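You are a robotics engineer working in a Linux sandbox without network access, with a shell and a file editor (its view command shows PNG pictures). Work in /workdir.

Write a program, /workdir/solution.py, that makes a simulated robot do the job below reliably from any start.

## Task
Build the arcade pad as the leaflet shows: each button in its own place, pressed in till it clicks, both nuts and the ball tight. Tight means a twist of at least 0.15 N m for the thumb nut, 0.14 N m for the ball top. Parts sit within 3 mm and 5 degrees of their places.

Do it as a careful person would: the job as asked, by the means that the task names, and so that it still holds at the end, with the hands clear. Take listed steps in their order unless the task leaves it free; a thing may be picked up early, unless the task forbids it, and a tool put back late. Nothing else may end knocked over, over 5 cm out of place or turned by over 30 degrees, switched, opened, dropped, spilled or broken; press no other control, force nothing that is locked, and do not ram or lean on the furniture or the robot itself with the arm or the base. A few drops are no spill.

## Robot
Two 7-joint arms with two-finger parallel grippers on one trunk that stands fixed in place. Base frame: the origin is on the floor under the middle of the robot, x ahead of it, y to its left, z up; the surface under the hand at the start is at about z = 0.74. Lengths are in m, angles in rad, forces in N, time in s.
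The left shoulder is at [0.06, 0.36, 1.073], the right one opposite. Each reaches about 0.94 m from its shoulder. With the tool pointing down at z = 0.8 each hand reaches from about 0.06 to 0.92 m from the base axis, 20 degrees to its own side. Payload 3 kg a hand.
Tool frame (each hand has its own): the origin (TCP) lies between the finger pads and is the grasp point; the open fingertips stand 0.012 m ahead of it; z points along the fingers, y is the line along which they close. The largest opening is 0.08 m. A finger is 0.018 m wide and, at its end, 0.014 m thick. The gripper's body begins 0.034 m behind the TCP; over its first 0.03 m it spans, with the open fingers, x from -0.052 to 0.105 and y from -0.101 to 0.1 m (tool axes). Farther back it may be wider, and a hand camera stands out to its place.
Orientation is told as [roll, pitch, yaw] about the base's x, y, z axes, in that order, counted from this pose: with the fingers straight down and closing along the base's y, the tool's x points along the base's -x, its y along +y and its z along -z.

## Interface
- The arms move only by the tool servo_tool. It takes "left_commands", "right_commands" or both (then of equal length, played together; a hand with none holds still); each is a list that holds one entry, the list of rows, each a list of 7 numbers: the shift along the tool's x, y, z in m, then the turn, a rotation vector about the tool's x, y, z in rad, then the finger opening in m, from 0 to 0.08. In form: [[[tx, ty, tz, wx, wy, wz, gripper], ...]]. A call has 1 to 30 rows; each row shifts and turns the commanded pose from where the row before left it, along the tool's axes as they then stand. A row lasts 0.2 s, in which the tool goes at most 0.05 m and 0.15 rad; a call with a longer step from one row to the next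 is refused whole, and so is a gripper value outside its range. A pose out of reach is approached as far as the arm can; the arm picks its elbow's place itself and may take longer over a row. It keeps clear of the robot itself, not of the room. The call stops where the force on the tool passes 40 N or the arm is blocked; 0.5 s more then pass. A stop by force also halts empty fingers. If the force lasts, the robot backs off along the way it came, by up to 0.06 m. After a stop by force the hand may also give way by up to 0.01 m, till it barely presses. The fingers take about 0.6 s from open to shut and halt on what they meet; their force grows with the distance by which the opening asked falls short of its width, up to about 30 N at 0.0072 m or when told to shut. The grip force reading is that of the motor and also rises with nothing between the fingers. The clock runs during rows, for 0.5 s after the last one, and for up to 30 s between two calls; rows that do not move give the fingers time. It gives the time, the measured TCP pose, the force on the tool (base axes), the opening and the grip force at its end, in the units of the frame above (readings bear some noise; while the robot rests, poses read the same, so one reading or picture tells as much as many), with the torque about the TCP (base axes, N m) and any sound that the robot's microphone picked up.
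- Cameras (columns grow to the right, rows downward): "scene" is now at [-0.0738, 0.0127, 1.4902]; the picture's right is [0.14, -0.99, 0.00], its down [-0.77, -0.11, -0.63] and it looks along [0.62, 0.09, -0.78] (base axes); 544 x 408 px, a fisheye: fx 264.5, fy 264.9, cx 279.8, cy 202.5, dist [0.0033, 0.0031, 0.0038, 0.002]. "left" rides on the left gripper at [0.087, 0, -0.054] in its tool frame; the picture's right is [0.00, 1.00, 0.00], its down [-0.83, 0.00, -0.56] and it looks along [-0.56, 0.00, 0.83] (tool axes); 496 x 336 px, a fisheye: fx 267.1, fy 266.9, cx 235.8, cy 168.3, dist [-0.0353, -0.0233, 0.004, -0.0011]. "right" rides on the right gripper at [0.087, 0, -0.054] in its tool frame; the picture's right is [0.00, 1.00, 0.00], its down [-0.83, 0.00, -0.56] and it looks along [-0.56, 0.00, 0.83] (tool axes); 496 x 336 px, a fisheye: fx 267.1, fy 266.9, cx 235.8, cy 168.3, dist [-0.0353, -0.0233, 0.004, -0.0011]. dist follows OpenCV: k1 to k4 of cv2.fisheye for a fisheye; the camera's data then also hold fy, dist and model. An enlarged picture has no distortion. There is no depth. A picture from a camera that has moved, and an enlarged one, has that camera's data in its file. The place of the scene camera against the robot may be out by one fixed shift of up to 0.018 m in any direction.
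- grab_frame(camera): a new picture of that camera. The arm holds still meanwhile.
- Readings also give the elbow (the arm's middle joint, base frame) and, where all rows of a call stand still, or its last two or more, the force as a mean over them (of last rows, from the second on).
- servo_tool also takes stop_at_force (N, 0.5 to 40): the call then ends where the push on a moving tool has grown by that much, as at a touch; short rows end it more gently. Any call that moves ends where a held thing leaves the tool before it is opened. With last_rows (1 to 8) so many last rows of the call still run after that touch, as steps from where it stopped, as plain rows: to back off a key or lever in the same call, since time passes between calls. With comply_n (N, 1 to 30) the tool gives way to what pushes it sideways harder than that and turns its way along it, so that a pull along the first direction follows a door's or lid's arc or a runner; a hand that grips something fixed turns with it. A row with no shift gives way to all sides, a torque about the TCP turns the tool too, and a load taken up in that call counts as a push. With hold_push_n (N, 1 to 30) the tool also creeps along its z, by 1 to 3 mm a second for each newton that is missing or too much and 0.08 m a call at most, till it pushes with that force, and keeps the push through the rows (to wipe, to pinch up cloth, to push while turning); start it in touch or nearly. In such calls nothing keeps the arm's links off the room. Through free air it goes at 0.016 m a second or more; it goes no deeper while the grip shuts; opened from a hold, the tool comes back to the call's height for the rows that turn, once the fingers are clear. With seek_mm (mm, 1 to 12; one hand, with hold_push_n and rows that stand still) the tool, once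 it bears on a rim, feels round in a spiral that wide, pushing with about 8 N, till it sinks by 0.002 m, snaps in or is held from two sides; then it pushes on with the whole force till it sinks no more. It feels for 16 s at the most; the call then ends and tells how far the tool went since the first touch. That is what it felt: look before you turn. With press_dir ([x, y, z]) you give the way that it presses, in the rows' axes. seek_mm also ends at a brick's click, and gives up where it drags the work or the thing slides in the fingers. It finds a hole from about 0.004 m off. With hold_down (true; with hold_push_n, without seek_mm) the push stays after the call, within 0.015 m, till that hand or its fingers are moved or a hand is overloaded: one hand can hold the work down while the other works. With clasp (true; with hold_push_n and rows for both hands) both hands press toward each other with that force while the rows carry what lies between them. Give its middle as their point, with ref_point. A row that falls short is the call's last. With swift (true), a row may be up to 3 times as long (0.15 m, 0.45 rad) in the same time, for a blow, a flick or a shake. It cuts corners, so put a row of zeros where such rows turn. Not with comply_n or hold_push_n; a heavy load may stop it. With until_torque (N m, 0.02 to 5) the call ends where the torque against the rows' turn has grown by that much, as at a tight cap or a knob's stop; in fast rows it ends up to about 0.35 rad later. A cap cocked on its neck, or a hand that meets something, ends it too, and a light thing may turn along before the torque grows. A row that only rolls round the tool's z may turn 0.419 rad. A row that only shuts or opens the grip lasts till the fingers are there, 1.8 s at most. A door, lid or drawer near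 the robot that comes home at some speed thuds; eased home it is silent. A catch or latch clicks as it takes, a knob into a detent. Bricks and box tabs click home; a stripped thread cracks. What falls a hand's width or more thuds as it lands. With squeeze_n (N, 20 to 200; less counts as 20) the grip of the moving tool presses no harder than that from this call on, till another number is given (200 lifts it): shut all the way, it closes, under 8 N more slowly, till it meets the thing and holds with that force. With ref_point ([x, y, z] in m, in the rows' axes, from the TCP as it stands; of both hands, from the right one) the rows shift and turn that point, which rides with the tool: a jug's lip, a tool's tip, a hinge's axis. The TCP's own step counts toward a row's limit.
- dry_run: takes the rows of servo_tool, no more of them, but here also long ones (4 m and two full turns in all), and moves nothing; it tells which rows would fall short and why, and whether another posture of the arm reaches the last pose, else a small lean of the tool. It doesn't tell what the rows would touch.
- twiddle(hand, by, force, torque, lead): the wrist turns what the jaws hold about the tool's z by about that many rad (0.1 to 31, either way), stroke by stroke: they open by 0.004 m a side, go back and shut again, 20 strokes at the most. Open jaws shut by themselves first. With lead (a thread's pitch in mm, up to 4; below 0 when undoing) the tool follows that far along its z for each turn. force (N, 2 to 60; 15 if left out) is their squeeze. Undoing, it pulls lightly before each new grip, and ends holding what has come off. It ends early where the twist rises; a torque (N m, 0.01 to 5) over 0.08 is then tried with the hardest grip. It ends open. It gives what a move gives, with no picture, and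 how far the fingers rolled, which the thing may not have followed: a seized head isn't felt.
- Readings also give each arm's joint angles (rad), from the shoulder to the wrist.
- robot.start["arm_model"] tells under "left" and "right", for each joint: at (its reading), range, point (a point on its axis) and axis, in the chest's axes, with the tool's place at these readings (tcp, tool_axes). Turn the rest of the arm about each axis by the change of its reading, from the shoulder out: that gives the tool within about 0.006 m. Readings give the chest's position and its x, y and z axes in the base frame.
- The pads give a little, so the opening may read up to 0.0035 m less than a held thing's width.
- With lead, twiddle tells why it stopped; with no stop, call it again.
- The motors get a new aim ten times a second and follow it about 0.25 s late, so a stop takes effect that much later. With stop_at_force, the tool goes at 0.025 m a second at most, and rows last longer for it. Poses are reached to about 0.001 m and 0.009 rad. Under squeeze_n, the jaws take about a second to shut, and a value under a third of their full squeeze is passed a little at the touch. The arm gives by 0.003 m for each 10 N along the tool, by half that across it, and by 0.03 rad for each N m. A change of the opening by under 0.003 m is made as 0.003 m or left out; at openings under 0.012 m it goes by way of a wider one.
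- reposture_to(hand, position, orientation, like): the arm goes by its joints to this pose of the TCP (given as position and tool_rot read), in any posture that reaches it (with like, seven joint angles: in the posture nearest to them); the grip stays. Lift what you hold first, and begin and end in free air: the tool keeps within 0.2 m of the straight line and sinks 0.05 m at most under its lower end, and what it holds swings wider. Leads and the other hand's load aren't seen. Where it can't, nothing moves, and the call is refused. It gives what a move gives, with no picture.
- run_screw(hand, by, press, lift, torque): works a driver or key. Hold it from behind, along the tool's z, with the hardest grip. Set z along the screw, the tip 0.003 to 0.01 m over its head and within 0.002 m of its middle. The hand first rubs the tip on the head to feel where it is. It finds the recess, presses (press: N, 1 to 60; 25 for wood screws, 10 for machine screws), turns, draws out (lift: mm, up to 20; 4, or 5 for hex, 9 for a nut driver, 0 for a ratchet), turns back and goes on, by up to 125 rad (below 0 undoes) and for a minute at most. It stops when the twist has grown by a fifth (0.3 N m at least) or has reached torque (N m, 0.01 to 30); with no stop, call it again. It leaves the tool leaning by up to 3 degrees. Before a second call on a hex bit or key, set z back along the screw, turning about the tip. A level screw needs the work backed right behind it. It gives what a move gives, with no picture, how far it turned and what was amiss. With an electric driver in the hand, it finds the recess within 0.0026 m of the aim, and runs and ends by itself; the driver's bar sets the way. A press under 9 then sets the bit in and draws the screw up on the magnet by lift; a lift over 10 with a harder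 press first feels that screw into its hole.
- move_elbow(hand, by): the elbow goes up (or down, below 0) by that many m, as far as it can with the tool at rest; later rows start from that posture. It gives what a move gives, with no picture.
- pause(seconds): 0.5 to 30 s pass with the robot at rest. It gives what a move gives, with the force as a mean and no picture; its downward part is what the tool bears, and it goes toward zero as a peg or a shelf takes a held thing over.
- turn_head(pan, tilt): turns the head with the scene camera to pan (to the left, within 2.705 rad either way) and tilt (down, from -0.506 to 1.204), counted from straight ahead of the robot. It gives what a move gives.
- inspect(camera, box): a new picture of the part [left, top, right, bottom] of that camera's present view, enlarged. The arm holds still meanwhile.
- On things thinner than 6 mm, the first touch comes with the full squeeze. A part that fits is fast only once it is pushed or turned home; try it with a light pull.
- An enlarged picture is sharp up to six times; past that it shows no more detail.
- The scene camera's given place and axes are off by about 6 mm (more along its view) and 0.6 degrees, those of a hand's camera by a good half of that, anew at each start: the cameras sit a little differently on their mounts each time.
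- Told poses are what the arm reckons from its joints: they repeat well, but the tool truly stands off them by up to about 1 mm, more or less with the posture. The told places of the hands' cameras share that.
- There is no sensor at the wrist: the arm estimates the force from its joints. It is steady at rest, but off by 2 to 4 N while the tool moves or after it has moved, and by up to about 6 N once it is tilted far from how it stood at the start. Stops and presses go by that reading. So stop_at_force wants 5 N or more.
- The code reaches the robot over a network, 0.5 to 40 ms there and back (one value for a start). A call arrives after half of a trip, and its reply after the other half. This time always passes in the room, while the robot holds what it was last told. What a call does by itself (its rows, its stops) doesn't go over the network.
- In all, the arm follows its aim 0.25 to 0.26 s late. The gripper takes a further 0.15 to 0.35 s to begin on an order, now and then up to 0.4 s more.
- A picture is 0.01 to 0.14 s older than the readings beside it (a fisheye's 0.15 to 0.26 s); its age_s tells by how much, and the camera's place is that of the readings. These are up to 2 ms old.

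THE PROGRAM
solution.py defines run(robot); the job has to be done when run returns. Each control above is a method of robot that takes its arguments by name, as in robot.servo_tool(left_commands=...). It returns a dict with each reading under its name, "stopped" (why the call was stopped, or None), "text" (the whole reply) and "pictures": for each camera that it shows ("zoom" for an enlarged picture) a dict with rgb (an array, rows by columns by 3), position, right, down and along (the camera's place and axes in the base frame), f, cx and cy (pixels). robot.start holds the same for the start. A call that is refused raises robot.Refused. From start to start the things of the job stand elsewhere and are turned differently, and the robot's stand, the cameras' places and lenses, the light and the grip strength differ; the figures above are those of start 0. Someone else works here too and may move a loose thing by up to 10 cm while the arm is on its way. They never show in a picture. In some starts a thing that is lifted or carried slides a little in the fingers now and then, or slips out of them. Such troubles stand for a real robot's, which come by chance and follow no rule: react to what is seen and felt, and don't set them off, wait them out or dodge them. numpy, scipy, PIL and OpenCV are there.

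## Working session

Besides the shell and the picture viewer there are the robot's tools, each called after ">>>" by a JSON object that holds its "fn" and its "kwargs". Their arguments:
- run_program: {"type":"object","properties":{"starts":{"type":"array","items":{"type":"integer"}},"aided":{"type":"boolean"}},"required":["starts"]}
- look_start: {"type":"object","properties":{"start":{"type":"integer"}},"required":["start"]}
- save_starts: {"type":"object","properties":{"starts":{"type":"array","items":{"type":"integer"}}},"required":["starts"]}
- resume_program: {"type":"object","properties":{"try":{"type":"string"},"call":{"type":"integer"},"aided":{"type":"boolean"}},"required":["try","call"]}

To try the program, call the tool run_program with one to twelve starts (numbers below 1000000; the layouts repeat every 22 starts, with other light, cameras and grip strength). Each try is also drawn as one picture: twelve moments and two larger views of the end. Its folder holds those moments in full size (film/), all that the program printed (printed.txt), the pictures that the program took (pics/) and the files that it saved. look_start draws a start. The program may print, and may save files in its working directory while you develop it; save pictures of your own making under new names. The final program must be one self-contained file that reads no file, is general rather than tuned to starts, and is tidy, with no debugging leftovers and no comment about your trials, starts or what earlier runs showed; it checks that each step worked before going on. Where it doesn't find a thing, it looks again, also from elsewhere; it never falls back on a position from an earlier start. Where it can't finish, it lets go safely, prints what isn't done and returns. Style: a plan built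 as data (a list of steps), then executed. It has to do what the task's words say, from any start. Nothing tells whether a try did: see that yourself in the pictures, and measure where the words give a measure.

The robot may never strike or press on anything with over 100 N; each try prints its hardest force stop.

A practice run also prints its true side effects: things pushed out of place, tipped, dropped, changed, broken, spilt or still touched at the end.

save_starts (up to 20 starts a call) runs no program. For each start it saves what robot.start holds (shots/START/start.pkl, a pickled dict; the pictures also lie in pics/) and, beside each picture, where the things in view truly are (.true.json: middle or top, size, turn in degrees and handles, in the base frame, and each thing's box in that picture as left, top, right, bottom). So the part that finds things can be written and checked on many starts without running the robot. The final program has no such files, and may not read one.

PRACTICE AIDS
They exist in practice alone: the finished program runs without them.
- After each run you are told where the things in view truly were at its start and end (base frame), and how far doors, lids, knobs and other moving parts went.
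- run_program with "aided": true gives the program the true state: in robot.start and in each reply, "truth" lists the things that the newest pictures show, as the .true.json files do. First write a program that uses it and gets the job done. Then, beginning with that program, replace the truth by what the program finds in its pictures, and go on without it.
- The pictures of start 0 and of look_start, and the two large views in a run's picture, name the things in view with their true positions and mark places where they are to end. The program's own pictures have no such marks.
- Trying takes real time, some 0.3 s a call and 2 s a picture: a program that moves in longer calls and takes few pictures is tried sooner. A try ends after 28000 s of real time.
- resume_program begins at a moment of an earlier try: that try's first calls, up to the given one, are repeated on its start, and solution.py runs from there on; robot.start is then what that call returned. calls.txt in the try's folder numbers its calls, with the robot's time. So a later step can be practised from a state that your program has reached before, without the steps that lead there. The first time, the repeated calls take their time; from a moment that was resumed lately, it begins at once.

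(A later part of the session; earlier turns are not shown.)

```bash
cd /workdir && cat src/a_geom.py src/b_shapes.py src/d_parts.py
```

```text
"""Builds the arcade pad in the order of its leaflet.

Parts are found by fitting the edges of their shapes to pictures of the hand cameras. Each part is
measured again in the fingers just over its place, put in, fastened and checked.
"""
from dataclasses import dataclass, field, replace
from functools import cached_property, lru_cache
from itertools import product

import cv2
import numpy as np
from scipy.optimize import least_squares, linear_sum_assignment
from scipy.spatial.transform import Rotation

MM = 0.001
UP = np.array([0.0, 0.0, 1.0])


SHOT = [0, 0.0]; KEEP = {}  #DBG
def name_of(thing): return next((k for k, v in globals().items() if v is thing or getattr(v, "shape", None) is thing), None)  #DBG
def keep(shape, frame, screens=()): import pickle; KEEP[SHOT[0]]["items"].append((name_of(shape), frame, [(name_of(a), b) for a, b in screens])); pickle.dump(KEEP, open("keep.pkl", "wb"))  #DBG
def dump(job): import pickle; b = job.bench; pickle.dump(dict(parts=[(p.frame, p.seat, p.last_seen) for p in b.parts], case=b.case, area=b.area, furniture={name_of(k): v for k, v in b.furniture.items()}, hands=[(h.mount, h.camera_error) for h in job.hands], hand=job.hand.name), open(f"state_{int(SHOT[1]):05d}.pkl", "wb"))  #DBG
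np.set_printoptions(suppress=True, linewidth=200, precision=2)  #DBG
def log(*words): print(f"[{SHOT[1]:.0f}s #{SHOT[0]}]", *(round(float(w), 2) if isinstance(w, (float, np.floating)) else w for w in words), file=open('log.txt', 'a'), flush=True)  #DBG
class Trouble(Exception):
    """A step did not go as planned."""


# ---------------------------------------------------------------- poses (4 x 4 matrices)

def pose(position=(0, 0, 0), rotation=None):
    out = np.eye(4)
    out[:3, 3] = position
    if rotation is not None:
        out[:3, :3] = rotation
    return out


def turn(x=0.0, y=0.0, z=0.0):
    return Rotation.from_rotvec([x, y, z]).as_matrix()


def upright(x, y, z, yaw=0.0):
    return pose((x, y, z), turn(z=yaw))


def inverse(frame):
    return pose(-frame[:3, :3].T @ frame[:3, 3], frame[:3, :3].T)


def carry(frame, points):
    return np.asarray(points, float) @ frame[:3, :3].T + frame[:3, 3]


def nudged(frame, step):
    """The frame shifted by step[:3] and turned about its origin by step[3:], in base axes."""
    rotation = turn(*step[3:]) @ frame[:3, :3] if len(step) > 3 else frame[:3, :3]
    return pose(frame[:3, 3] + step[:3], rotation)


def raised(frame, height):
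    return nudged(frame, UP * height)


def difference(target, frame):
    """The step with which nudged() takes the frame to the target."""
    spin = Rotation.from_matrix(target[:3, :3] @ frame[:3, :3].T).as_rotvec()
    return np.r_[target[:3, 3] - frame[:3, 3], spin]


def heading(frame):
    return np.arctan2(frame[1, 0], frame[0, 0])


def tilt(frame):
    return np.arccos(np.clip(frame[2, 2], -1, 1))


def axis_turn(axis):
    """The rotation that takes z to this direction and leaves y level."""
    return turn(z=np.arctan2(axis[1], axis[0])) @ turn(y=np.arccos(np.clip(axis[2], -1, 1)))


def directions(spacing):
    """Unit vectors, spread evenly about that angle apart."""
    count = int(4 * np.pi / spacing ** 2)
    height, angle = np.linspace(1, -1, count), np.arange(count) * np.pi * (3 - np.sqrt(5))
    return np.column_stack([np.sqrt(1 - height ** 2) * np.cos(angle), np.sqrt(1 - height ** 2) * np.sin(angle), height])


def wrap(angle, period=2 * np.pi):
    return (angle + period / 2) % period - period / 2


def norm(vectors):
    return np.linalg.norm(vectors, axis=-1)


def unit(vectors):
    return vectors / np.maximum(norm(vectors), 1e-12)[..., None]


def span(limit, step):
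    count = int(round(limit / step))
    return np.arange(-count, count + 1) * step


# ---------------------------------------------------------------- shapes
# Shapes are given in mm. Their edges are rows of point, tangent, weight and sign; a sign of 1
# means that the edge is brighter on its right-hand side as seen from above.

def edge_rows(points, tangents, weight=1.0, sign=0.0):
    count = len(points)
    return np.column_stack([points, np.broadcast_to(tangents, points.shape),
                            np.broadcast_to(weight, count), np.full(count, sign)])


def line(start, end, spacing=2.0, weight=1.0, sign=0.0):
    start, end = np.array(start, float), np.array(end, float)
    count = max(1, round(norm(end - start) / spacing))
    points = start + (end - start) * ((np.arange(count) + 0.5) / count)[:, None]
    return edge_rows(points * MM, unit(end - start), weight, sign)


def circle(x, y, z, radius, spacing=1.5, weight=1.0, sign=0.0):
    angles = np.linspace(0, 2 * np.pi, max(16, round(2 * np.pi * radius / spacing)), endpoint=False)
    cos, sin = np.cos(angles), np.sin(angles)
    points = np.column_stack([x + radius * cos, y + radius * sin, z + 0 * cos])
    return edge_rows(points * MM, np.column_stack([-sin, cos, 0 * cos]), weight, sign)


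def rectangle(x, y, z, half_x, half_y, **style):
    corners = [(x + a * half_x, y + b * half_y, z) for a, b in ((1, -1), (1, 1), (-1, 1), (-1, -1))]
    return np.vstack([line(corners[i - 1], corners[i], **style) for i in range(4)])


def outside_by(gaps):
    """Signed distance from a body, given the distances beyond its bounds in square directions."""
    return norm(np.maximum(gaps, 0)) + np.minimum(gaps.max(-1), 0)


class Drawing:
    """Edges that lie on an upper face."""

    def __init__(self, *edges):
        self.rows = np.vstack(edges)

    def edges(self, eye):
        return self.rows

    def hides(self, points, eye):
        return np.zeros(len(points), bool)

    def distance(self, points):
        return np.ones(points.shape[:-1])


class Block:
    """A box that hides what lies behind it and that the hands keep clear of."""

    def __init__(self, low, high):
        self.low, self.high = np.array(low) * MM, np.array(high) * MM

    def edges(self, eye):
        return np.zeros((0, 8))

    def hides(self, points, eye):
        ray = eye - points + 1e-9
        low, high = (self.low - points) / ray, (self.high - points) / ray
        return np.maximum(low, high).min(1).clip(None, 1) > np.minimum(low, high).max(1).clip(0) + 0.003

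    def distance(self, points):
        return outside_by(np.maximum(self.low - points, points - self.high))

    def skin(self, spacing):
        """Points spread over the faces."""
        ticks = [np.linspace(a, b, int((b - a) / spacing) + 2) for a, b in zip(self.low, self.high)]
        points = np.array(list(product(*ticks)))
        return points[self.distance(points) > -1e-6]


class Rounded:
    """A small body that hides what lies shortly behind it."""

    MARCH = np.r_[np.arange(0.8, 12, 0.8), np.arange(12, 90, 2.0)] * MM

    def hides(self, points, eye):
        hidden = self.distance(points) < self.MARCH[-1]
        near = points[hidden]
        hidden[hidden] = self.contains(near[:, None] + unit(eye - near)[:, None] * self.MARCH[:, None]).any(1)
        return hidden


class Turned(Rounded):
    """A body of revolution; its profile of (radius, height) runs from the foot round the outside."""

    GRID = 0.1 * MM

    def __init__(self, profile, creases=(), at=(0, 0)):
        self.profile = np.array(profile, float) * MM
        self.creases = creases
        self.at = np.array([*at, 0.0]) * MM
        self.size = self.profile.max(0)
        self.shoulders = np.array([corner for corner in self.profile if not (self.profile > corner - 1e-9).all(1).sum() > 1])
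        section = np.vstack([self.profile, self.profile[:1]]) / self.GRID + (0, 4)
        mask = np.zeros((int(section[:, 1].max()) + 5, int(section[:, 0].max()) + 5), np.uint8)
        cv2.fillPoly(mask, [np.round(section).astype(np.int32)], 1)
        self.mask = cv2.erode(mask, np.ones((5, 5), np.uint8)).astype(bool)

    def contains(self, points):
        local = points - self.at
        column = np.minimum(norm(local[..., :2]) / self.GRID, self.mask.shape[1] - 1)
        row = np.clip(local[..., 2] / self.GRID + 4, 0, self.mask.shape[0] - 1)
        return self.mask[row.astype(int), column.astype(int)]

    def distance(self, points):
        local = points - self.at
        section = np.stack([norm(local[..., :2]), local[..., 2]], axis=-1)
        return np.maximum(outside_by(section[..., None, :] - self.shoulders).min(-1), -local[..., 2])

    def edges(self, eye):
        eye = eye - self.at
        reach, bearing = max(norm(eye[:2]), 1e-6), np.arctan2(eye[1], eye[0])
        radius, height = self.profile.T
        out, up = np.diff(height), -np.diff(radius)
        offset = up * (eye[2] - height[:-1]) - out * radius[:-1]
        spacing = np.clip(self.size[0] / MM / 11, 0.6, 1.4)
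        rows = []
        for i in range(1, len(radius) - 1):
            ring = circle(0, 0, height[i] / MM, radius[i] / MM, spacing)
            toward = unit(ring[:, :2]) @ eye[:2]
            below, above = (out[k] * toward + offset[k] > 0 for k in (i - 1, i))
            rows.append(ring[below != above])
            if i in self.creases:
                rows.append(ring[below & above] * (1, 1, 1, 1, 1, 1, 0.4, 1))
        for i in np.flatnonzero(np.abs(offset) < np.abs(out) * reach):
            if np.hypot(out[i], up[i]) < 0.7 * spacing * MM:
                continue
            for side in (-1, 1):
                angle = bearing + side * np.arccos(-offset[i] / (out[i] * reach))
                ends = [(r * np.cos(angle), r * np.sin(angle), z) for r, z in self.profile[i:i + 2] / MM]
                rows.append(line(*ends, spacing))
        rows = np.vstack(rows)
        rows[:, :3] += self.at
        return rows


class Ball(Rounded):
    def __init__(self, radius, height):
        self.radius, self.centre = radius * MM, UP * height * MM

    def contains(self, points):
        return self.distance(points) < -0.3 * MM

    def distance(self, points):
        return norm(points - self.centre) - self.radius

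    def edges(self, eye):
        distance = norm(eye - self.centre)
        ahead = (eye - self.centre) / distance
        across = unit(np.cross(ahead, (0.3, 0.9, 0.1)))
        axes = np.column_stack([across, np.cross(ahead, across), ahead])
        near = self.radius ** 2 / distance
        rows = circle(0, 0, near / MM, np.sqrt(self.radius ** 2 - near ** 2) / MM, 1.0)
        rows[:, :3] = rows[:, :3] @ axes.T + self.centre
        rows[:, 3:6] = rows[:, 3:6] @ axes.T
        return rows


class Shape:
    def __init__(self, *pieces):
        self.pieces = pieces

    def hides(self, points, eye):
        return np.any([piece.hides(points, eye) for piece in self.pieces], axis=0)

    def distance(self, points):
        return np.min([piece.distance(points) for piece in self.pieces], axis=0)

    def edges(self, eye):
        return np.vstack([piece.edges(eye) for piece in self.pieces])


# ---------------------------------------------------------------- the kit
# A part's origin is the middle of its foot. The case's origin is the middle of its top; its x runs
# to the row of small buttons and its y to the lever.

CASE_HEIGHT = 51.5 * MM
LEVER_AT = (0, 95)
STUDS = ((47, 95), (-47, 95))
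SMALL_HOLES = ((68, -45), (68, -85), (68, -125))
LARGE_HOLES = ((-34, -5), (8, -5), (-22, -45), (20, -45), (-22, -85), (20, -85), (-28, -125), (14, -125))

CASE_FACE = Drawing(
    rectangle(0, 0, 0, 90.75, 156.1, spacing=4, sign=-1), rectangle(0, 0, 0, 89.2, 154.08, spacing=4, sign=1),
    rectangle(0, 0, 0, 95, 160, spacing=4), rectangle(*LEVER_AT, 0, 26.75, 26.75, spacing=3),
    *(circle(*at, 0, 11.85, 2.5) for at in SMALL_HOLES), *(circle(*at, 0, 14.93, 2.5) for at in LARGE_HOLES))
CASE_STUDS = [Turned([(0, 0), (3, 0), (3, 13), (2, 14), (0, 14)], at=at) for at in STUDS]
CASE = Shape(CASE_FACE)
CASE_BODY = Shape(Block((-95, -160, -52), (95, 160, 0)), *CASE_STUDS)
TABLE = Shape(Block((-900, -900, -200), (900, 900, -CASE_HEIGHT / MM)), Block((330, -900, -60), (900, 900, 70)))

LEAFLET_LEAN = np.radians(60)
LEAFLET = Shape(
    Drawing(rectangle(150, 0, 0, 150, 211, spacing=8), rectangle(44.3, -151, 0, 27, 46, spacing=3),
            *(line((x, -202, 0), (x, 202, 0), 8) for x in (94.5, 183)),
            *(line((6, y, 0), (271, y, 0), 8) for y in (-101, 0, 101))),
    Block((-3, -213, -150), (302, 213, 0)))

RACK = Shape(Block((-50, -20, 0), (50, 20, 4)), *(Block((x - 5, -20, 0), (x + 5, 20, 14)) for x in (-28, 28)))
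STAND_TOP = Drawing(rectangle(0, 0, 6, 85, 29))
STAND = Shape(STAND_TOP, Block((-85, -29, 0), (85, 29, 5.5)),
              *(Turned([(0, 0), (3, 0), (3, 26), (0, 26)], at=(x, 0)) for x in (-60, 60)))


@dataclass(eq=False)
class Kind:
    """What the parts of one shape have in common; lengths in mm."""
    shape: Shape
    outline: np.ndarray     # a flat edge to seek it by
    painted: np.ndarray     # points that show its colour
    radius: float
    height: float
    width: float            # between the pads that hold it
    waist: float            # the height at which they hold it
    bite: float             # how far the fingertips reach past the waist
    stations: tuple         # the heights over its seat at which it is lined up on the way down
    entered: float          # the height under which it is in
    release: float          # the height down to which it is guided
    threaded: bool = False
    rest: float = 0.0       # its height over the table as it is laid out
    period: float = 0.0     # the turn after which it looks the same; 0 for a round part
    lying: float = 0.0      # its tilt when it lies on its side; 0 if it does not come to lie so
    most_tilt: float = 0.5  # the greatest tilt at which it is sought

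    @property
    def least_bite(self):
        """A bite with which it can still be taken off a flat surface, or out of a hole."""
        return min(1.8, self.waist - 0.7)

    @property
    def frame_size(self):
        """The half width (m) of a picture that shows it whole."""
        return (max(self.radius, self.height / 2) + 12) * MM

    def middle(self, frame):
        return carry(frame, UP * self.height * MM / 2)

    def tipped(self, spot, slant, toward=None):
        """Its pose when it is tipped by that angle (toward the spot's x, or a heading) with its middle over a level spot."""
        toward = heading(spot) if toward is None else toward
        frame = pose(rotation=turn(*turn(z=toward)[:, 1] * slant) @ spot[:3, :3])
        section = carry(frame, self.shape.edges(frame[:3, :3].T @ turn(z=toward)[:, 1] * 10)[:, :3])
        lowest = section[:, 2].min() if self.lying else -self.radius * MM * abs(np.sin(slant)) / 2
        return nudged(frame, spot[:3, 3] - self.middle(frame) * (1, 1, 0) - UP * lowest * (slant != 0))


def button_kind(body, flange, cap, top):
    dome = [(cap * r, 28 + (top - 28) * z) for r, z in ((1, 0), (0.93, 0.37), (0.7, 0.71), (0.4, 0.92), (0, 1))]
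    profile = [(0, 0), (body - 0.8, 0), (body, 0.8), (body, 20), (flange, 20), (flange, 22.4), (flange - 0.5, 23.5),
               (flange - 1.6, 24), (cap, 24), *dome]
    return Kind(Shape(Turned(profile, creases=(1, 4, 8, 9))), circle(0, 0, 22, flange), circle(0, 0, 27, 0.7 * cap),
                radius=flange, height=top, width=2 * flange, waist=22, bite=7,
                stations=(33, 24), entered=16, release=13, lying=np.arctan2(20, flange - body), most_tilt=np.pi)


def tube(bore, *outside, creases):
    return Shape(Turned([(bore, 0), *outside, (bore, outside[-1][1]), (bore, 0)], creases))


LARGE_BUTTON = button_kind(14.45, 16.6, 12.07, 31)
SMALL_BUTTON = button_kind(11.45, 13.7, 9.12, 30.5)
LEVER_TOP = np.vstack([rectangle(0, 0, 20.2, 26, 26), circle(0, 0, 20.2, 8.62, 1)])
SHAFT = Turned([(0, 20), (4.43, 20), (4.43, 58.1), (3.7, 58.8), (2.76, 58.8), (2.76, 68.1), (1.8, 69.1), (0, 69.1)])
LEVER = Kind(Shape(Drawing(LEVER_TOP), Block((-25.7, -25.7, 0), (25.7, 25.7, 19.9)), SHAFT), LEVER_TOP, circle(0, 0, 20.2, 18),
             radius=37, height=69, width=8.9, waist=45, bite=9, stations=(33, 24), entered=3, release=-1.5, period=np.pi / 2)
PLATE_TOP = np.vstack([rectangle(0, 0, 5, 61.9, 27.6), circle(0, 0, 5, 7.8, 1), *(circle(x, 0, 5, 3.7, 1) for x in (-47, 47))])
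PLATE = Kind(Shape(Drawing(PLATE_TOP), Block((-61.6, -27.3, 0), (61.6, 27.3, 4.7))), PLATE_TOP, circle(0, 0, 5, 18),
             radius=68, height=5, width=56, waist=2.5, bite=5, stations=(60, 18), entered=11, release=7.5, rest=14, period=np.pi)
NUT = Kind(tube(3.26, (6, 0), (6, 5), (10.46, 5), (10.46, 15), (9.46, 16), creases=(1, 3, 5, 6)),
           np.vstack([circle(0, 0, 15, 10.46), circle(0, 0, 15, 3.26)]), circle(0, 0, 12, 9.3),
           radius=10.5, height=16, width=20.9, waist=10.5, bite=4.5, stations=(22, 13), entered=8.3, release=4,
           threaded=True, lying=np.pi / 2, most_tilt=np.pi)
SLEEVE = Kind(tube(4.85, (5.95, 0), (6.75, 0.8), (6.75, 37.2), (5.95, 38), creases=(5,)),
              circle(0, 0, 37, 6.4), circle(0, 0, 34, 5.5),
              radius=6.75, height=38, width=13.5, waist=27, bite=9, stations=(62, 53), entered=3, release=-1.5,
              lying=np.pi / 2, most_tilt=1.7)
WASHER = Kind(tube(7.38, (19, 0), (19, 3), creases=(3,)), circle(0, 0, 2, 19), circle(0, 0, 3, 14),
              radius=19, height=3, width=38, waist=1.5, bite=4.5, stations=(56, 37), entered=25, release=5.5, rest=20)
BALL = Kind(Shape(Ball(17.4, 15.7)), circle(0, 0, 15.7, 18), circle(0, 0, 15.7, 9),
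            radius=17.4, height=33, width=34.8, waist=15.7, bite=9, stations=(22, 13), entered=7.9, release=2,
            threaded=True, lying=np.pi / 2, most_tilt=0)


def sight_case(view, case, built_on=lambda case: ()):
    """The case's pose as a camera sees it whose own place is only roughly known."""
    steps = [(*shift, 0, 0, yaw) for shift in plane_steps(15 * MM, 1.5 * MM) for yaw in span(0.024, 0.008)]
    starts = [nudged(case, unit(case[:3, 3] - view.eye) * depth) for depth in span(20 * MM, 4 * MM)]
    guesses = [search([view], CASE, start, steps, 1.5 * MM, built_on(start)).frame for start in starts]
    fits = [fit([view], CASE, guess, (0.01, 0.01, 0.01, 0.02, 0.02, 0.03), (3, 2, 1.2, 0.8), built_on(guess)) for guess in guesses]
    return max(fits, key=lambda found: found.support)
```

```bash
cd /workdir && cat src/e_hand.py src/g_plan.py
```

```text
# ---------------------------------------------------------------- one arm with its gripper and camera

FINGERS_DOWN = np.diag([-1.0, 1.0, -1.0])
FINGERTIP = 12 * MM
WIDE_OPEN = 0.08
PALM = Block((-21, -101, -100), (21, 101, -34))
HOUSING = np.vstack([PALM.skin(9 * MM), Block((21, -17, -85), (110, 17, -48)).skin(9 * MM),
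                     Block((-52, -35, -85), (-21, 35, -45)).skin(9 * MM),
                     *(circle(0, 0, z, radius, 15)[:, :3] for z, radius in ((-105, 46), (-130, 90), (-170, 90), (-240, 60)))])
WRIST = np.vstack([circle(0, 0, 62 * np.sin(angle), 62 * np.cos(angle), 15)[:, :3] for angle in span(1.4, 0.35)])


def tool_pose(position, yaw=0.0, lean=0.0):
    """Fingers down; lean raises the camera, which at yaw 0 is on the robot's side of the fingers."""
    return pose(position, turn(z=yaw) @ turn(y=lean) @ FINGERS_DOWN)


def finger_blocks(opening):
    half = opening / MM / 2
    blocks = []
    for wide, inner, outer, back, front in ((9, 0, 14, -6, 12), (10.5, 5, 20, -16, -5), (11, 10, 27, -45, -16)):
        blocks.append(Block((-wide, half + inner, back), (wide, half + outer, front)))
        blocks.append(Block((-wide, -half - outer, back), (wide, -half - inner, front)))
    return blocks


@lru_cache
def finger_skin(opening):
    return np.vstack([block.skin(5 * MM) for block in finger_blocks(opening)])


class Hand:
    def __init__(self, robot, name):
        self.robot, self.name = robot, name
        self.opening = WIDE_OPEN
        self.sounds = []
        self.load = None    # the part in the fingers
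        self.hold = None    # its pose in the tool frame
        model = robot.start["arm_model"][name]
        joints, ahead = np.array(model["point"]), np.array(model["tool_axes"][2])
        self.handed = -np.sign(ahead @ model["axis"][-1])   # whether the last joint counts as yaw does
        self.mid_twist = self.handed * np.mean(model["range"][-1])
        self.note(robot.start)
        self.shoulder = joints[0] + robot.start["chest position"]
        self.side = np.sign(self.shoulder[1])
        self.arm_length = norm(joints[3] - joints[1]) + norm(joints[4] - joints[3])
        self.wrist_back = (model["tcp"] - joints[4]) @ ahead
        self.wrist_aside = norm(np.cross(model["tcp"] - joints[4], ahead))
        self.picture = robot.start["pictures"][name]
        self.mount = inverse(self.tool) @ told_frame(self.picture)
        self.camera_error = np.eye(4)
        self.home = tool_pose(self.shoulder + (0.39, 0.17 * self.side, -0.02))

    def note(self, reply):
        rotation = Rotation.from_euler("xyz", reply[self.name + "_tool_rot"]).as_matrix()
        self.tool = pose(reply[self.name + "_position"], rotation @ FINGERS_DOWN)
        self.width = reply[self.name + "_gripper_width"]
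        self.force = np.array(reply[self.name + "_wrist_force"])  #DBG
        self.twist = self.handed * reply[self.name + "_joint angles"][-1]
        self.elbow = np.array(reply[self.name + "_elbow"])
        self.stopped = reply["stopped"] or ""
        self.sounds.append(str(reply.get("heard", "")))
        self.reply = reply; SHOT[1] = reply.get('clock', 0)  #DBG
        if reply.get("heard") or (self.stopped and "as much as was asked" not in self.stopped): log("   !!", self.name, reply.get("heard"), self.stopped[:170])  #DBG

    def call(self, control, **arguments):
        try:
            self.note(getattr(self.robot, control)(**arguments))
        except self.robot.Refused as refusal:
            raise Trouble(f"{control} was refused: {refusal}") from None

    def bearing(self, point):
        return np.arctan2(*(point - self.shoulder)[1::-1])

    def wrist(self, tool):
        """The middle of the wrist when the arm stretches out to this tool pose."""
        ahead = tool[:3, 2]
        flange = tool[:3, 3] - ahead * self.wrist_back
        inward = self.shoulder - flange
        return flange + unit(inward - ahead * (inward @ ahead)) * self.wrist_aside

    def spare_reach(self, tool):
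        return self.arm_length - norm(self.wrist(tool) - self.shoulder)

    def may_reach(self, point):
        return norm(point - self.shoulder) < self.arm_length + self.wrist_back + 0.05

    def drawn_in(self, tool):
        """The pose, brought back toward the shoulder if it is out of reach."""
        return nudged(tool, unit((self.shoulder - tool[:3, 3]) * (1, 1, 0)) * max(0, 2 * MM - self.spare_reach(tool)))

    def yaw(self, tool):
        """The tool's yaw, unwrapped into the range of the wrist."""
        middle = self.bearing(tool[:3, 3]) + self.mid_twist
        return middle + wrap(np.arctan2(-tool[0, 1], tool[1, 1]) - middle)

    def skin(self, tool, opening):
        """Points on the outside of the hand and the wrist."""
        return np.vstack([carry(tool, finger_skin(round(opening, 3))), carry(tool, HOUSING), self.wrist(tool) + WRIST])

    def path(self, start, target, stride):
        """Poses along a straight line, turning the way that the wrist can and drawn in where reach ends."""
        yaws = [self.yaw(start), self.yaw(target)]
        if abs(yaws[1] - yaws[0]) > 6:
            yaws[1] = yaws[0] + wrap(yaws[1] - yaws[0])
        first, last = (turn(z=-yaw) @ end[:3, :3] for yaw, end in zip(yaws, (start, target)))
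        spin = Rotation.from_matrix(last @ first.T).as_rotvec()
        shift = target[:3, 3] - start[:3, 3]
        count = int(max(norm(shift) / stride, (abs(yaws[1] - yaws[0]) + norm(spin)) / 0.14)) + 1
        poses = []
        for part in np.arange(1, count) / count:
            way = pose(start[:3, 3] + shift * part, turn(z=np.interp(part, (0, 1), yaws)) @ turn(*spin * part) @ first)
            poses.append(self.drawn_in(way) if self.spare_reach(way) < 0 else way)
        return poses + [target]

    def rows(self, targets, stride):
        rows, now = [], self.tool
        for target in targets:
            for way in self.path(now, target, stride):
                step = inverse(now) @ way
                rows.append([*step[:3, 3], *Rotation.from_matrix(step[:3, :3]).as_rotvec(), self.opening])
                now = way
            rows += self.still(1)
        return rows

    def still(self, count):
        return [[0, 0, 0, 0, 0, 0, self.opening]] * count

    def play(self, rows, **options):
        """Runs rows of servo_tool; tells whether they ran to their end."""
        for first in range(0, len(rows), 30):
            chunk = np.array(rows[first:first + 30], float).tolist()
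            self.call("servo_tool", **{self.name + "_commands": [chunk]}, **options)
            if self.stopped:
                return False
        return True

    def move(self, *targets, stride=0.035):
        if not self.play(self.rows(targets, stride) + self.still(2)):
            raise Trouble(f"the {self.name} hand {self.stopped}")
        miss = difference(targets[-1], self.tool)
        if norm(miss[:3]) > 3 * MM or norm(miss[3:]) > 0.03: log("   short", self.name, miss * 1000, self.reply[self.name + "_joint angles"], [l for l in self.reply["text"].split("\n") if "reach" in l or "row" in l])  #DBG
        if norm(miss[:3]) > 8 * MM or norm(miss[3:]) > 0.08:
            raise Trouble(f"the {self.name} hand fell short")

    def feel(self, *targets, stride=MM, force=5.0):
        """Moves slowly till something is touched; tells whether the way was free."""
        free = self.play(self.rows(targets, stride) + self.still(2), stop_at_force=force)
        if not free:
            self.play(self.still(2))
        return free

    def grip(self, opening):
        self.opening = min(opening, WIDE_OPEN)
        self.play(self.still(6))

    def raise_elbow(self):
        """Brings the elbow back over the line from the shoulder to the wrist, if it has strayed."""
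        sideways = unit(np.cross(UP, self.wrist(self.tool) - self.shoulder))
        if abs((self.elbow - self.shoulder) @ sideways) > 0.07:
            before = self.elbow  #DBG
            self.call("move_elbow", hand=self.name, by=0.3)
            log("   elbow", before, self.elbow, (self.elbow - self.shoulder) @ sideways)  #DBG

    def roll(self, angle, step=0.4, **options):
        count = int(abs(angle) / step) + 1
        return self.play([[0, 0, 0, 0, 0, angle / count, self.opening]] * count + self.still(2), **options)

    def unwind(self):
        """Takes the wrist's last joint away from its ends."""
        excess = self.twist - np.clip(self.twist, self.mid_twist - 1.6, self.mid_twist + 1.6)
        self.roll(excess)
        self.raise_elbow()

    def back_off(self, height):
        """Goes straight up as far as it can, and frees the wrist for what comes next."""
        self.play(self.rows([self.drawn_in(raised(self.tool, height))], 0.012) + self.still(2))
        if abs(self.twist - self.mid_twist) > 2.6:
            self.unwind()

    @property
    def camera(self):
        """The camera's true frame in the tool frame."""
        return self.mount @ self.camera_error

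    def aimed_at(self, point, distance, yaw=0.0, lean=0.0):
        """A tool pose in reach from which the camera looks at a point, as nearly as asked."""
        bearing = self.bearing(point)
        for part in np.linspace(0, 1, 21):
            tool = tool_pose((0, 0, 0), yaw + (bearing - yaw) * part, lean - (lean + 0.45) * part)
            tool = nudged(tool, point - carry(tool @ self.camera, UP * distance))
            if self.spare_reach(tool) > 15 * MM:
                break
        return tool

    def look(self, point, half_width):
        """A picture of the square of that half width (m) round a point."""
        lens = Lens(self.picture, self.tool @ self.camera)
        half = lens.focal[0] * np.arctan2(half_width, norm(point - lens.eye))
        half = np.clip(half, 42, lens.size[1] / 2)
        centre = np.clip(lens.project(np.asarray(point)), half, lens.size - half)
        box = [int(value) for value in (*(centre - half), *(centre + half))]
        picture = self.robot.inspect(camera=self.name, box=box)["pictures"]["zoom"]
        told = told_frame(picture)
        self.tool = told @ inverse(self.mount)
        SHOT[0] += 1; KEEP[SHOT[0]] = dict(frame=told @ self.camera_error, tool=self.tool, width=self.width, hand=self.name, items=[])  #DBG
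        return View(picture, told @ self.camera_error, [(Shape(PALM, *finger_blocks(self.width)), self.tool)])

    def calibrate(self, case):
        """Finds how the camera sits on its mount from five views of the case; gives the case's pose."""
        sights, mounts = [], []
        self.camera_error = np.eye(4)
        for yaw, lean in ((0, 0), (0, 0.55), (0, -0.3), (1.0, 0.15), (-1.7, 0.1)):
            middle = carry(case, (-0.02, 0.02 * self.side, 0))
            self.move(self.aimed_at(middle, 0.265, yaw, lean))
            read = self.tool
            view = self.look(middle, 0.17)
            mounts.append(inverse(read) @ view.frame)
            found = sight_case(view, case)
            if found.support > 0.7:
                sights.append((view.frame, inverse(view.frame) @ found.frame))
                case = found.frame
        if len(sights) < 4:
            raise Trouble("the case is not where it was seen")
        corners = np.array([(x, y, 0) for x, y in product((-0.06, 0.06), (-0.08, 0.08))])

        def misfit(values):
            error, placed = nudged(np.eye(4), values[:6]), nudged(case, values[6:])
            gaps = [carry(told @ error @ seen, corners) - carry(placed, corners) for told, seen in sights]
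            return np.r_[np.ravel(gaps) / (0.3 * MM), values[:6] / 0.006, placed[:2, 2] / 0.002]

        values = least_squares(misfit, np.zeros(12), x_scale=MM, loss="soft_l1").x
        self.camera_error = nudged(np.eye(4), values[:6])
        self.mount = nudged(self.mount, np.mean([difference(mount, self.mount) for mount in mounts], axis=0))
        return nudged(case, values[6:])


# ---------------------------------------------------------------- choosing hands, grasps and ways

HOVER = 60 * MM
LEANS = (0, -0.1, 0.1, -0.2, 0.2, 0.3, -0.3, -0.45, 0.45, 0.6)
FINE_LEANS = sorted(np.arange(-8, 18) * 0.05, key=abs)
ALL_LEANS = span(np.pi, 0.1)
RELAY_EFFORT = 1.0
LYING_EFFORT = 8.0
CRAMPED_EFFORT = 4.5


@dataclass
class Grasp:
    hold: np.ndarray    # the part's pose in the tool frame
    opening: float
    effort: float


@dataclass
class Transfer:
    """One way to take a part from one pose to another."""
    effort: float
    hand: Hand = None
    part: Part = None
    grasp: Grasp = None
    source: np.ndarray = None
    turn: np.ndarray = None     # of the part at its goal
    spot: np.ndarray = None     # the goal, if that is a place on the table


def easiest(transfers):
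    return min([Transfer(np.inf), *transfers], key=lambda transfer: transfer.effort)


def gaps(points, obstacles):
    """The least distance of the points from each obstacle; exact for those that are near."""
    middle = points.mean(0)
    extent = norm(points - middle).max() + 0.05
    local = [(shape, inverse(frame)) for shape, frame in obstacles]
    return np.array([shape.distance(carry(back, points)).min() for shape, back in local
                     if shape.distance(carry(back, middle[None]))[0] < extent] + [0.05])


def strain(hand, tool, opening, obstacles, rise):
    """How awkward a pose is to come down to from `rise` above; infinite where it is impossible."""
    inward = tool[:3, 2] @ unit((hand.shoulder - tool[:3, 3]) * (1, 1, 0))
    if abs(tool[2, 1]) > 0.1 or tool[2, 2] > -np.cos(1.12) or inward > 0.58:
        return np.inf
    spare = min(hand.spare_reach(tool), hand.spare_reach(raised(tool, rise)))
    swing = hand.yaw(tool) - hand.bearing(tool[:3, 3])
    if spare < 2 * MM or abs(swing - hand.mid_twist) > 2.5:
        return np.inf
    room = gaps(hand.skin(tool, opening), obstacles)
    if room.min() < 0.5 * MM:
        return np.inf
    return 3 * np.exp(-room / (4 * MM)).sum() + np.exp(-spare / (20 * MM)) + 4 * np.exp(-spare / (4 * MM)) + 0.08 * abs(swing)


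def opening_for(kind, play=2.5):
    return (kind.width + 2 * play) * MM


def best_turn(hand, kind, grasp, frame, obstacles, seated=False):
    """The effort and the turn with which the hand best meets a part in this pose."""
    low, rise, opening = (kind.release * MM, kind.stations[0] * MM, opening_for(kind)) if seated else (0, HOVER, grasp.opening)
    first = 0 if kind.period or tilt(frame) > LEVEL else hand.bearing(frame[:3, 3]) - heading(frame)
    spins = [upright(0, 0, 0, first + yaw) for yaw in np.arange(0, 6.28, kind.period or np.pi / 12)]
    options = [(strain(hand, raised(frame @ spin @ inverse(grasp.hold), low), opening, obstacles, rise), spin) for spin in spins]
    return min(options, key=lambda option: option[0])


def grasp_of(kind, bite, play, effort, lean=0.0, yaw=0.0):
    tool = tool_pose(UP * kind.waist * MM, yaw, lean) @ pose((0, 0, bite * MM - FINGERTIP))
    return Grasp(inverse(tool), opening_for(kind, play), effort)


def grasps(kind, seated, cramped):
    """The ways to hold a part; cramped ones open less wide, grip nearer the tips and lean more."""
    leans = [lean for lean in (FINE_LEANS if cramped else LEANS) if not seated or -0.25 < lean < 0.35]
    styles = ((kind.bite, 3.5, 0.5), (3, 3.5, 1.5), (kind.least_bite, 3.5, 3)) if cramped else ((kind.bite, 7, 0),)
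    yaws = np.arange(6) * np.pi / 12 if kind is LEVER else [0.0]
    for (bite, play, effort), lean, yaw in product(styles, [0] if seated and kind.threaded else leans, yaws):
        yield grasp_of(kind, bite, play, effort + (4 if seated else 2) * abs(lean), lean, yaw)


def plan_transfer(hands, bench, part, start, goal, seated, cramped=False):
    kind, obstacles = part.kind, bench.obstacles(part)
    best = Transfer(np.inf)
    for grasp, hand in product(grasps(kind, seated, cramped), hands):
        if grasp.effort < best.effort:
            taking, first = best_turn(hand, kind, grasp, start, obstacles)
            if grasp.effort + taking < best.effort:
                putting, last = best_turn(hand, kind, grasp, goal, obstacles, seated)
                effort = grasp.effort + taking + putting
                best = easiest([best, Transfer(effort, hand, part, grasp, start @ first, last, None if seated else goal)])
    return best


def free_spots(bench, part, appeal, count):
    """Roomy places on the table, some way apart, ranked also by the appeal of their positions."""
    low, high = bench.area + np.outer((1, -1), (1, 1)) * max(0, part.kind.radius - 17) * MM
    points = np.array([(x, y, bench.table + 10 * MM) for x, y in product(*map(np.arange, low, high, (0.01, 0.01)))])
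    room = np.min([shape.distance(carry(inverse(frame), points)) for shape, frame in bench.screens(part)], axis=0)
    room -= part.kind.radius * MM
    merit = np.where(room > 15 * MM, np.minimum(room, 50 * MM) + [appeal(point) for point in points], -np.inf)
    spots = []
    while len(spots) < count and merit.max() > -np.inf:
        best = points[merit.argmax()]
        spots.append(upright(*best[:2], bench.table))
        merit[norm(points - best) < 50 * MM] = -np.inf
    return spots


def middle_spots(hands, bench, part):
    """Free places that both hands reach, or as nearly so as there are."""
    return free_spots(bench, part, lambda point: -0.5 * max(0.7, *(norm(point - hand.shoulder) for hand in hands)), 3)


def plan_delivery(hands, bench, part, seat):
    """The first transfer of the easiest way to the seat: straight there, or by a place on the table."""
    best = Transfer(np.inf)
    for cramped in (False, True):
        best = easiest([best, plan_transfer(hands, bench, part, part.frame, seat, True, cramped)])
        if best.effort > 2.5 * RELAY_EFFORT and not part.kind.rest:
            for spot in middle_spots(hands, bench, part):
                first = plan_transfer(hands, bench, part, part.frame, spot, False, cramped)
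                if first.effort + RELAY_EFFORT < best.effort:
                    first.effort += RELAY_EFFORT + plan_transfer(hands, bench, part, spot, seat, True).effort
                    best = easiest([best, first])
        if best.effort < CRAMPED_EFFORT:
            break
    return best


def best_rest(hand, kind, grasp, spots, obstacles):
    """The effort and the pose with which a held part is best set down: upright, or else on its side."""
    slants = [(0.2, 1.5)] + [(kind.lying + more, LYING_EFFORT + 5 * more) for more in (0, 0.15, 0.3) if kind.lying]
    options = [(np.inf, None)]
    for spot in spots:
        spot = raised(upright(*spot[:3, 3], hand.bearing(spot[:3, 3])), max(0, kind.bite + 1 - kind.waist) * MM)
        for (slant, extra), way in product([(0, 0), *slants], (-1, 1)):
            frame = kind.tipped(spot, slant * way)
            effort, spin = best_turn(hand, kind, grasp, frame, obstacles)
            options.append((effort + extra + 0.2 * way, frame @ spin))
    return min(options, key=lambda option: option[0])


def plan_righting(hands, bench, part):
    """A transfer that stands a toppled part up, or lays it so that the next one can."""
    kind, obstacles, best = part.kind, bench.obstacles(part), Transfer(np.inf)
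    for hand in hands:
        spots = free_spots(bench, part, lambda point: -abs(norm(point - hand.shoulder) - 0.68) + min(0.05, bench.inset(point)), 2)
        for (bite, play, effort), lean in product(((6, 6, 0), (3.5, 4, 1)), ALL_LEANS):
            grasp = grasp_of(kind, bite, play, effort, lean)
            taking, spin = best_turn(hand, kind, grasp, part.frame, obstacles)
            if effort + taking < best.effort:
                putting, goal = best_rest(hand, kind, grasp, spots, obstacles)
                best = easiest([best, Transfer(effort + taking + putting, hand, part, grasp, part.frame @ spin, np.eye(4), goal)])
    return best


def plan_slide(hands, bench, part):
    """The shift after which a flat part is best taken, with nothing in its way; None if there is none."""
    kind, obstacles, place = part.kind, bench.obstacles(part), part.frame[:3, 3]
    surface, rack = bench.surface(place), bench.furniture.get(RACK, np.eye(4))
    on_rack = tilt(part.frame) < LEVEL and norm(place - rack[:3, 3] - UP * kind.rest * MM) < 20 * MM and place[2] > surface + 10 * MM
    start = part.frame if on_rack else upright(*place[:2], surface, heading(part.frame))
    grasp = grasp_of(kind, kind.bite if on_rack else kind.least_bite, 3.5, 0)
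    rim = carry(start, kind.outline[:, :3])
    tightest = min(gaps(rim, obstacles).min(), MM) - MM
    options = [(np.inf, None)]
    for angle in heading(start) + np.arange(8) * np.pi / 4:
        for distance in np.cumsum(np.linspace(3, 14, 16)) * MM:
            shift = turn(z=angle)[:, 0] * distance
            end = nudged(start, shift)
            if (gaps(rim + shift, obstacles).min() < tightest or bench.surface(end[:3, 3]) != surface
                    or (on_rack and norm((end - rack)[:2, 3]) > 16 * MM)):
                break
            effort = min(best_turn(hand, kind, grasp, end, obstacles)[0] for hand in hands)
            options.append((effort + 30 * distance + 60 * max(0, kind.radius * MM - bench.inset(end[:3, 3])), shift))
    return min(options, key=lambda option: option[0])[1]


def plan_clearing(hands, bench, part, seat):
    """A transfer that takes a neighbour away which keeps the hands from the part."""
    def apart(other):
        return norm(other.frame[:2, 3] - part.frame[:2, 3])

    def blocks(other):
        rest = replace(bench, parts=[kept for kept in bench.parts if kept is not other])
        return plan_delivery(hands, rest, part, seat).effort < np.inf

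    near = sorted((other for other in bench.loose(part) if apart(other) < 0.2 and not other.kind.rest), key=apart)[:3]
    for other in sorted(near, key=blocks, reverse=True):
        spots = free_spots(bench, other, lambda point: min(0.25, norm(point - part.frame[:3, 3]))
                           - max(0.7, min(norm(point - hand.shoulder) for hand in hands)) - 0.05 * norm(point - seat[:3, 3]), 3)
        transfer = easiest(plan_transfer(hands, bench, other, other.frame, spot, False, True) for spot in spots)
        if transfer.part:
            return transfer
    return Transfer(np.inf)


def plan_route(hand, target, obstacles):
    """Up, across and down, at the lowest height at which the hand and its load are clear."""
    load = np.zeros((0, 3))
    if hand.load:
        radius, height = hand.load.kind.radius, hand.load.kind.height
        load = carry(hand.hold, Block((-radius, -radius, 0), (radius, radius, height)).skin(12 * MM))
    opening = max(hand.width, hand.opening)
    lowest = min(hand.tool[2, 3], target[2, 3])
    for height in lowest + np.arange(0, 0.3, 0.015):
        ends = [hand.drawn_in(raised(end, max(0, height - end[2, 3]))) for end in (hand.tool, target)]
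        ways = [ends[0], *hand.path(*ends, 0.025)]
        if all(gaps(np.vstack([hand.skin(way, opening), carry(way, load)]), obstacles).min() > 18 * MM for way in ways):
            break
    return [*ends, target]
```

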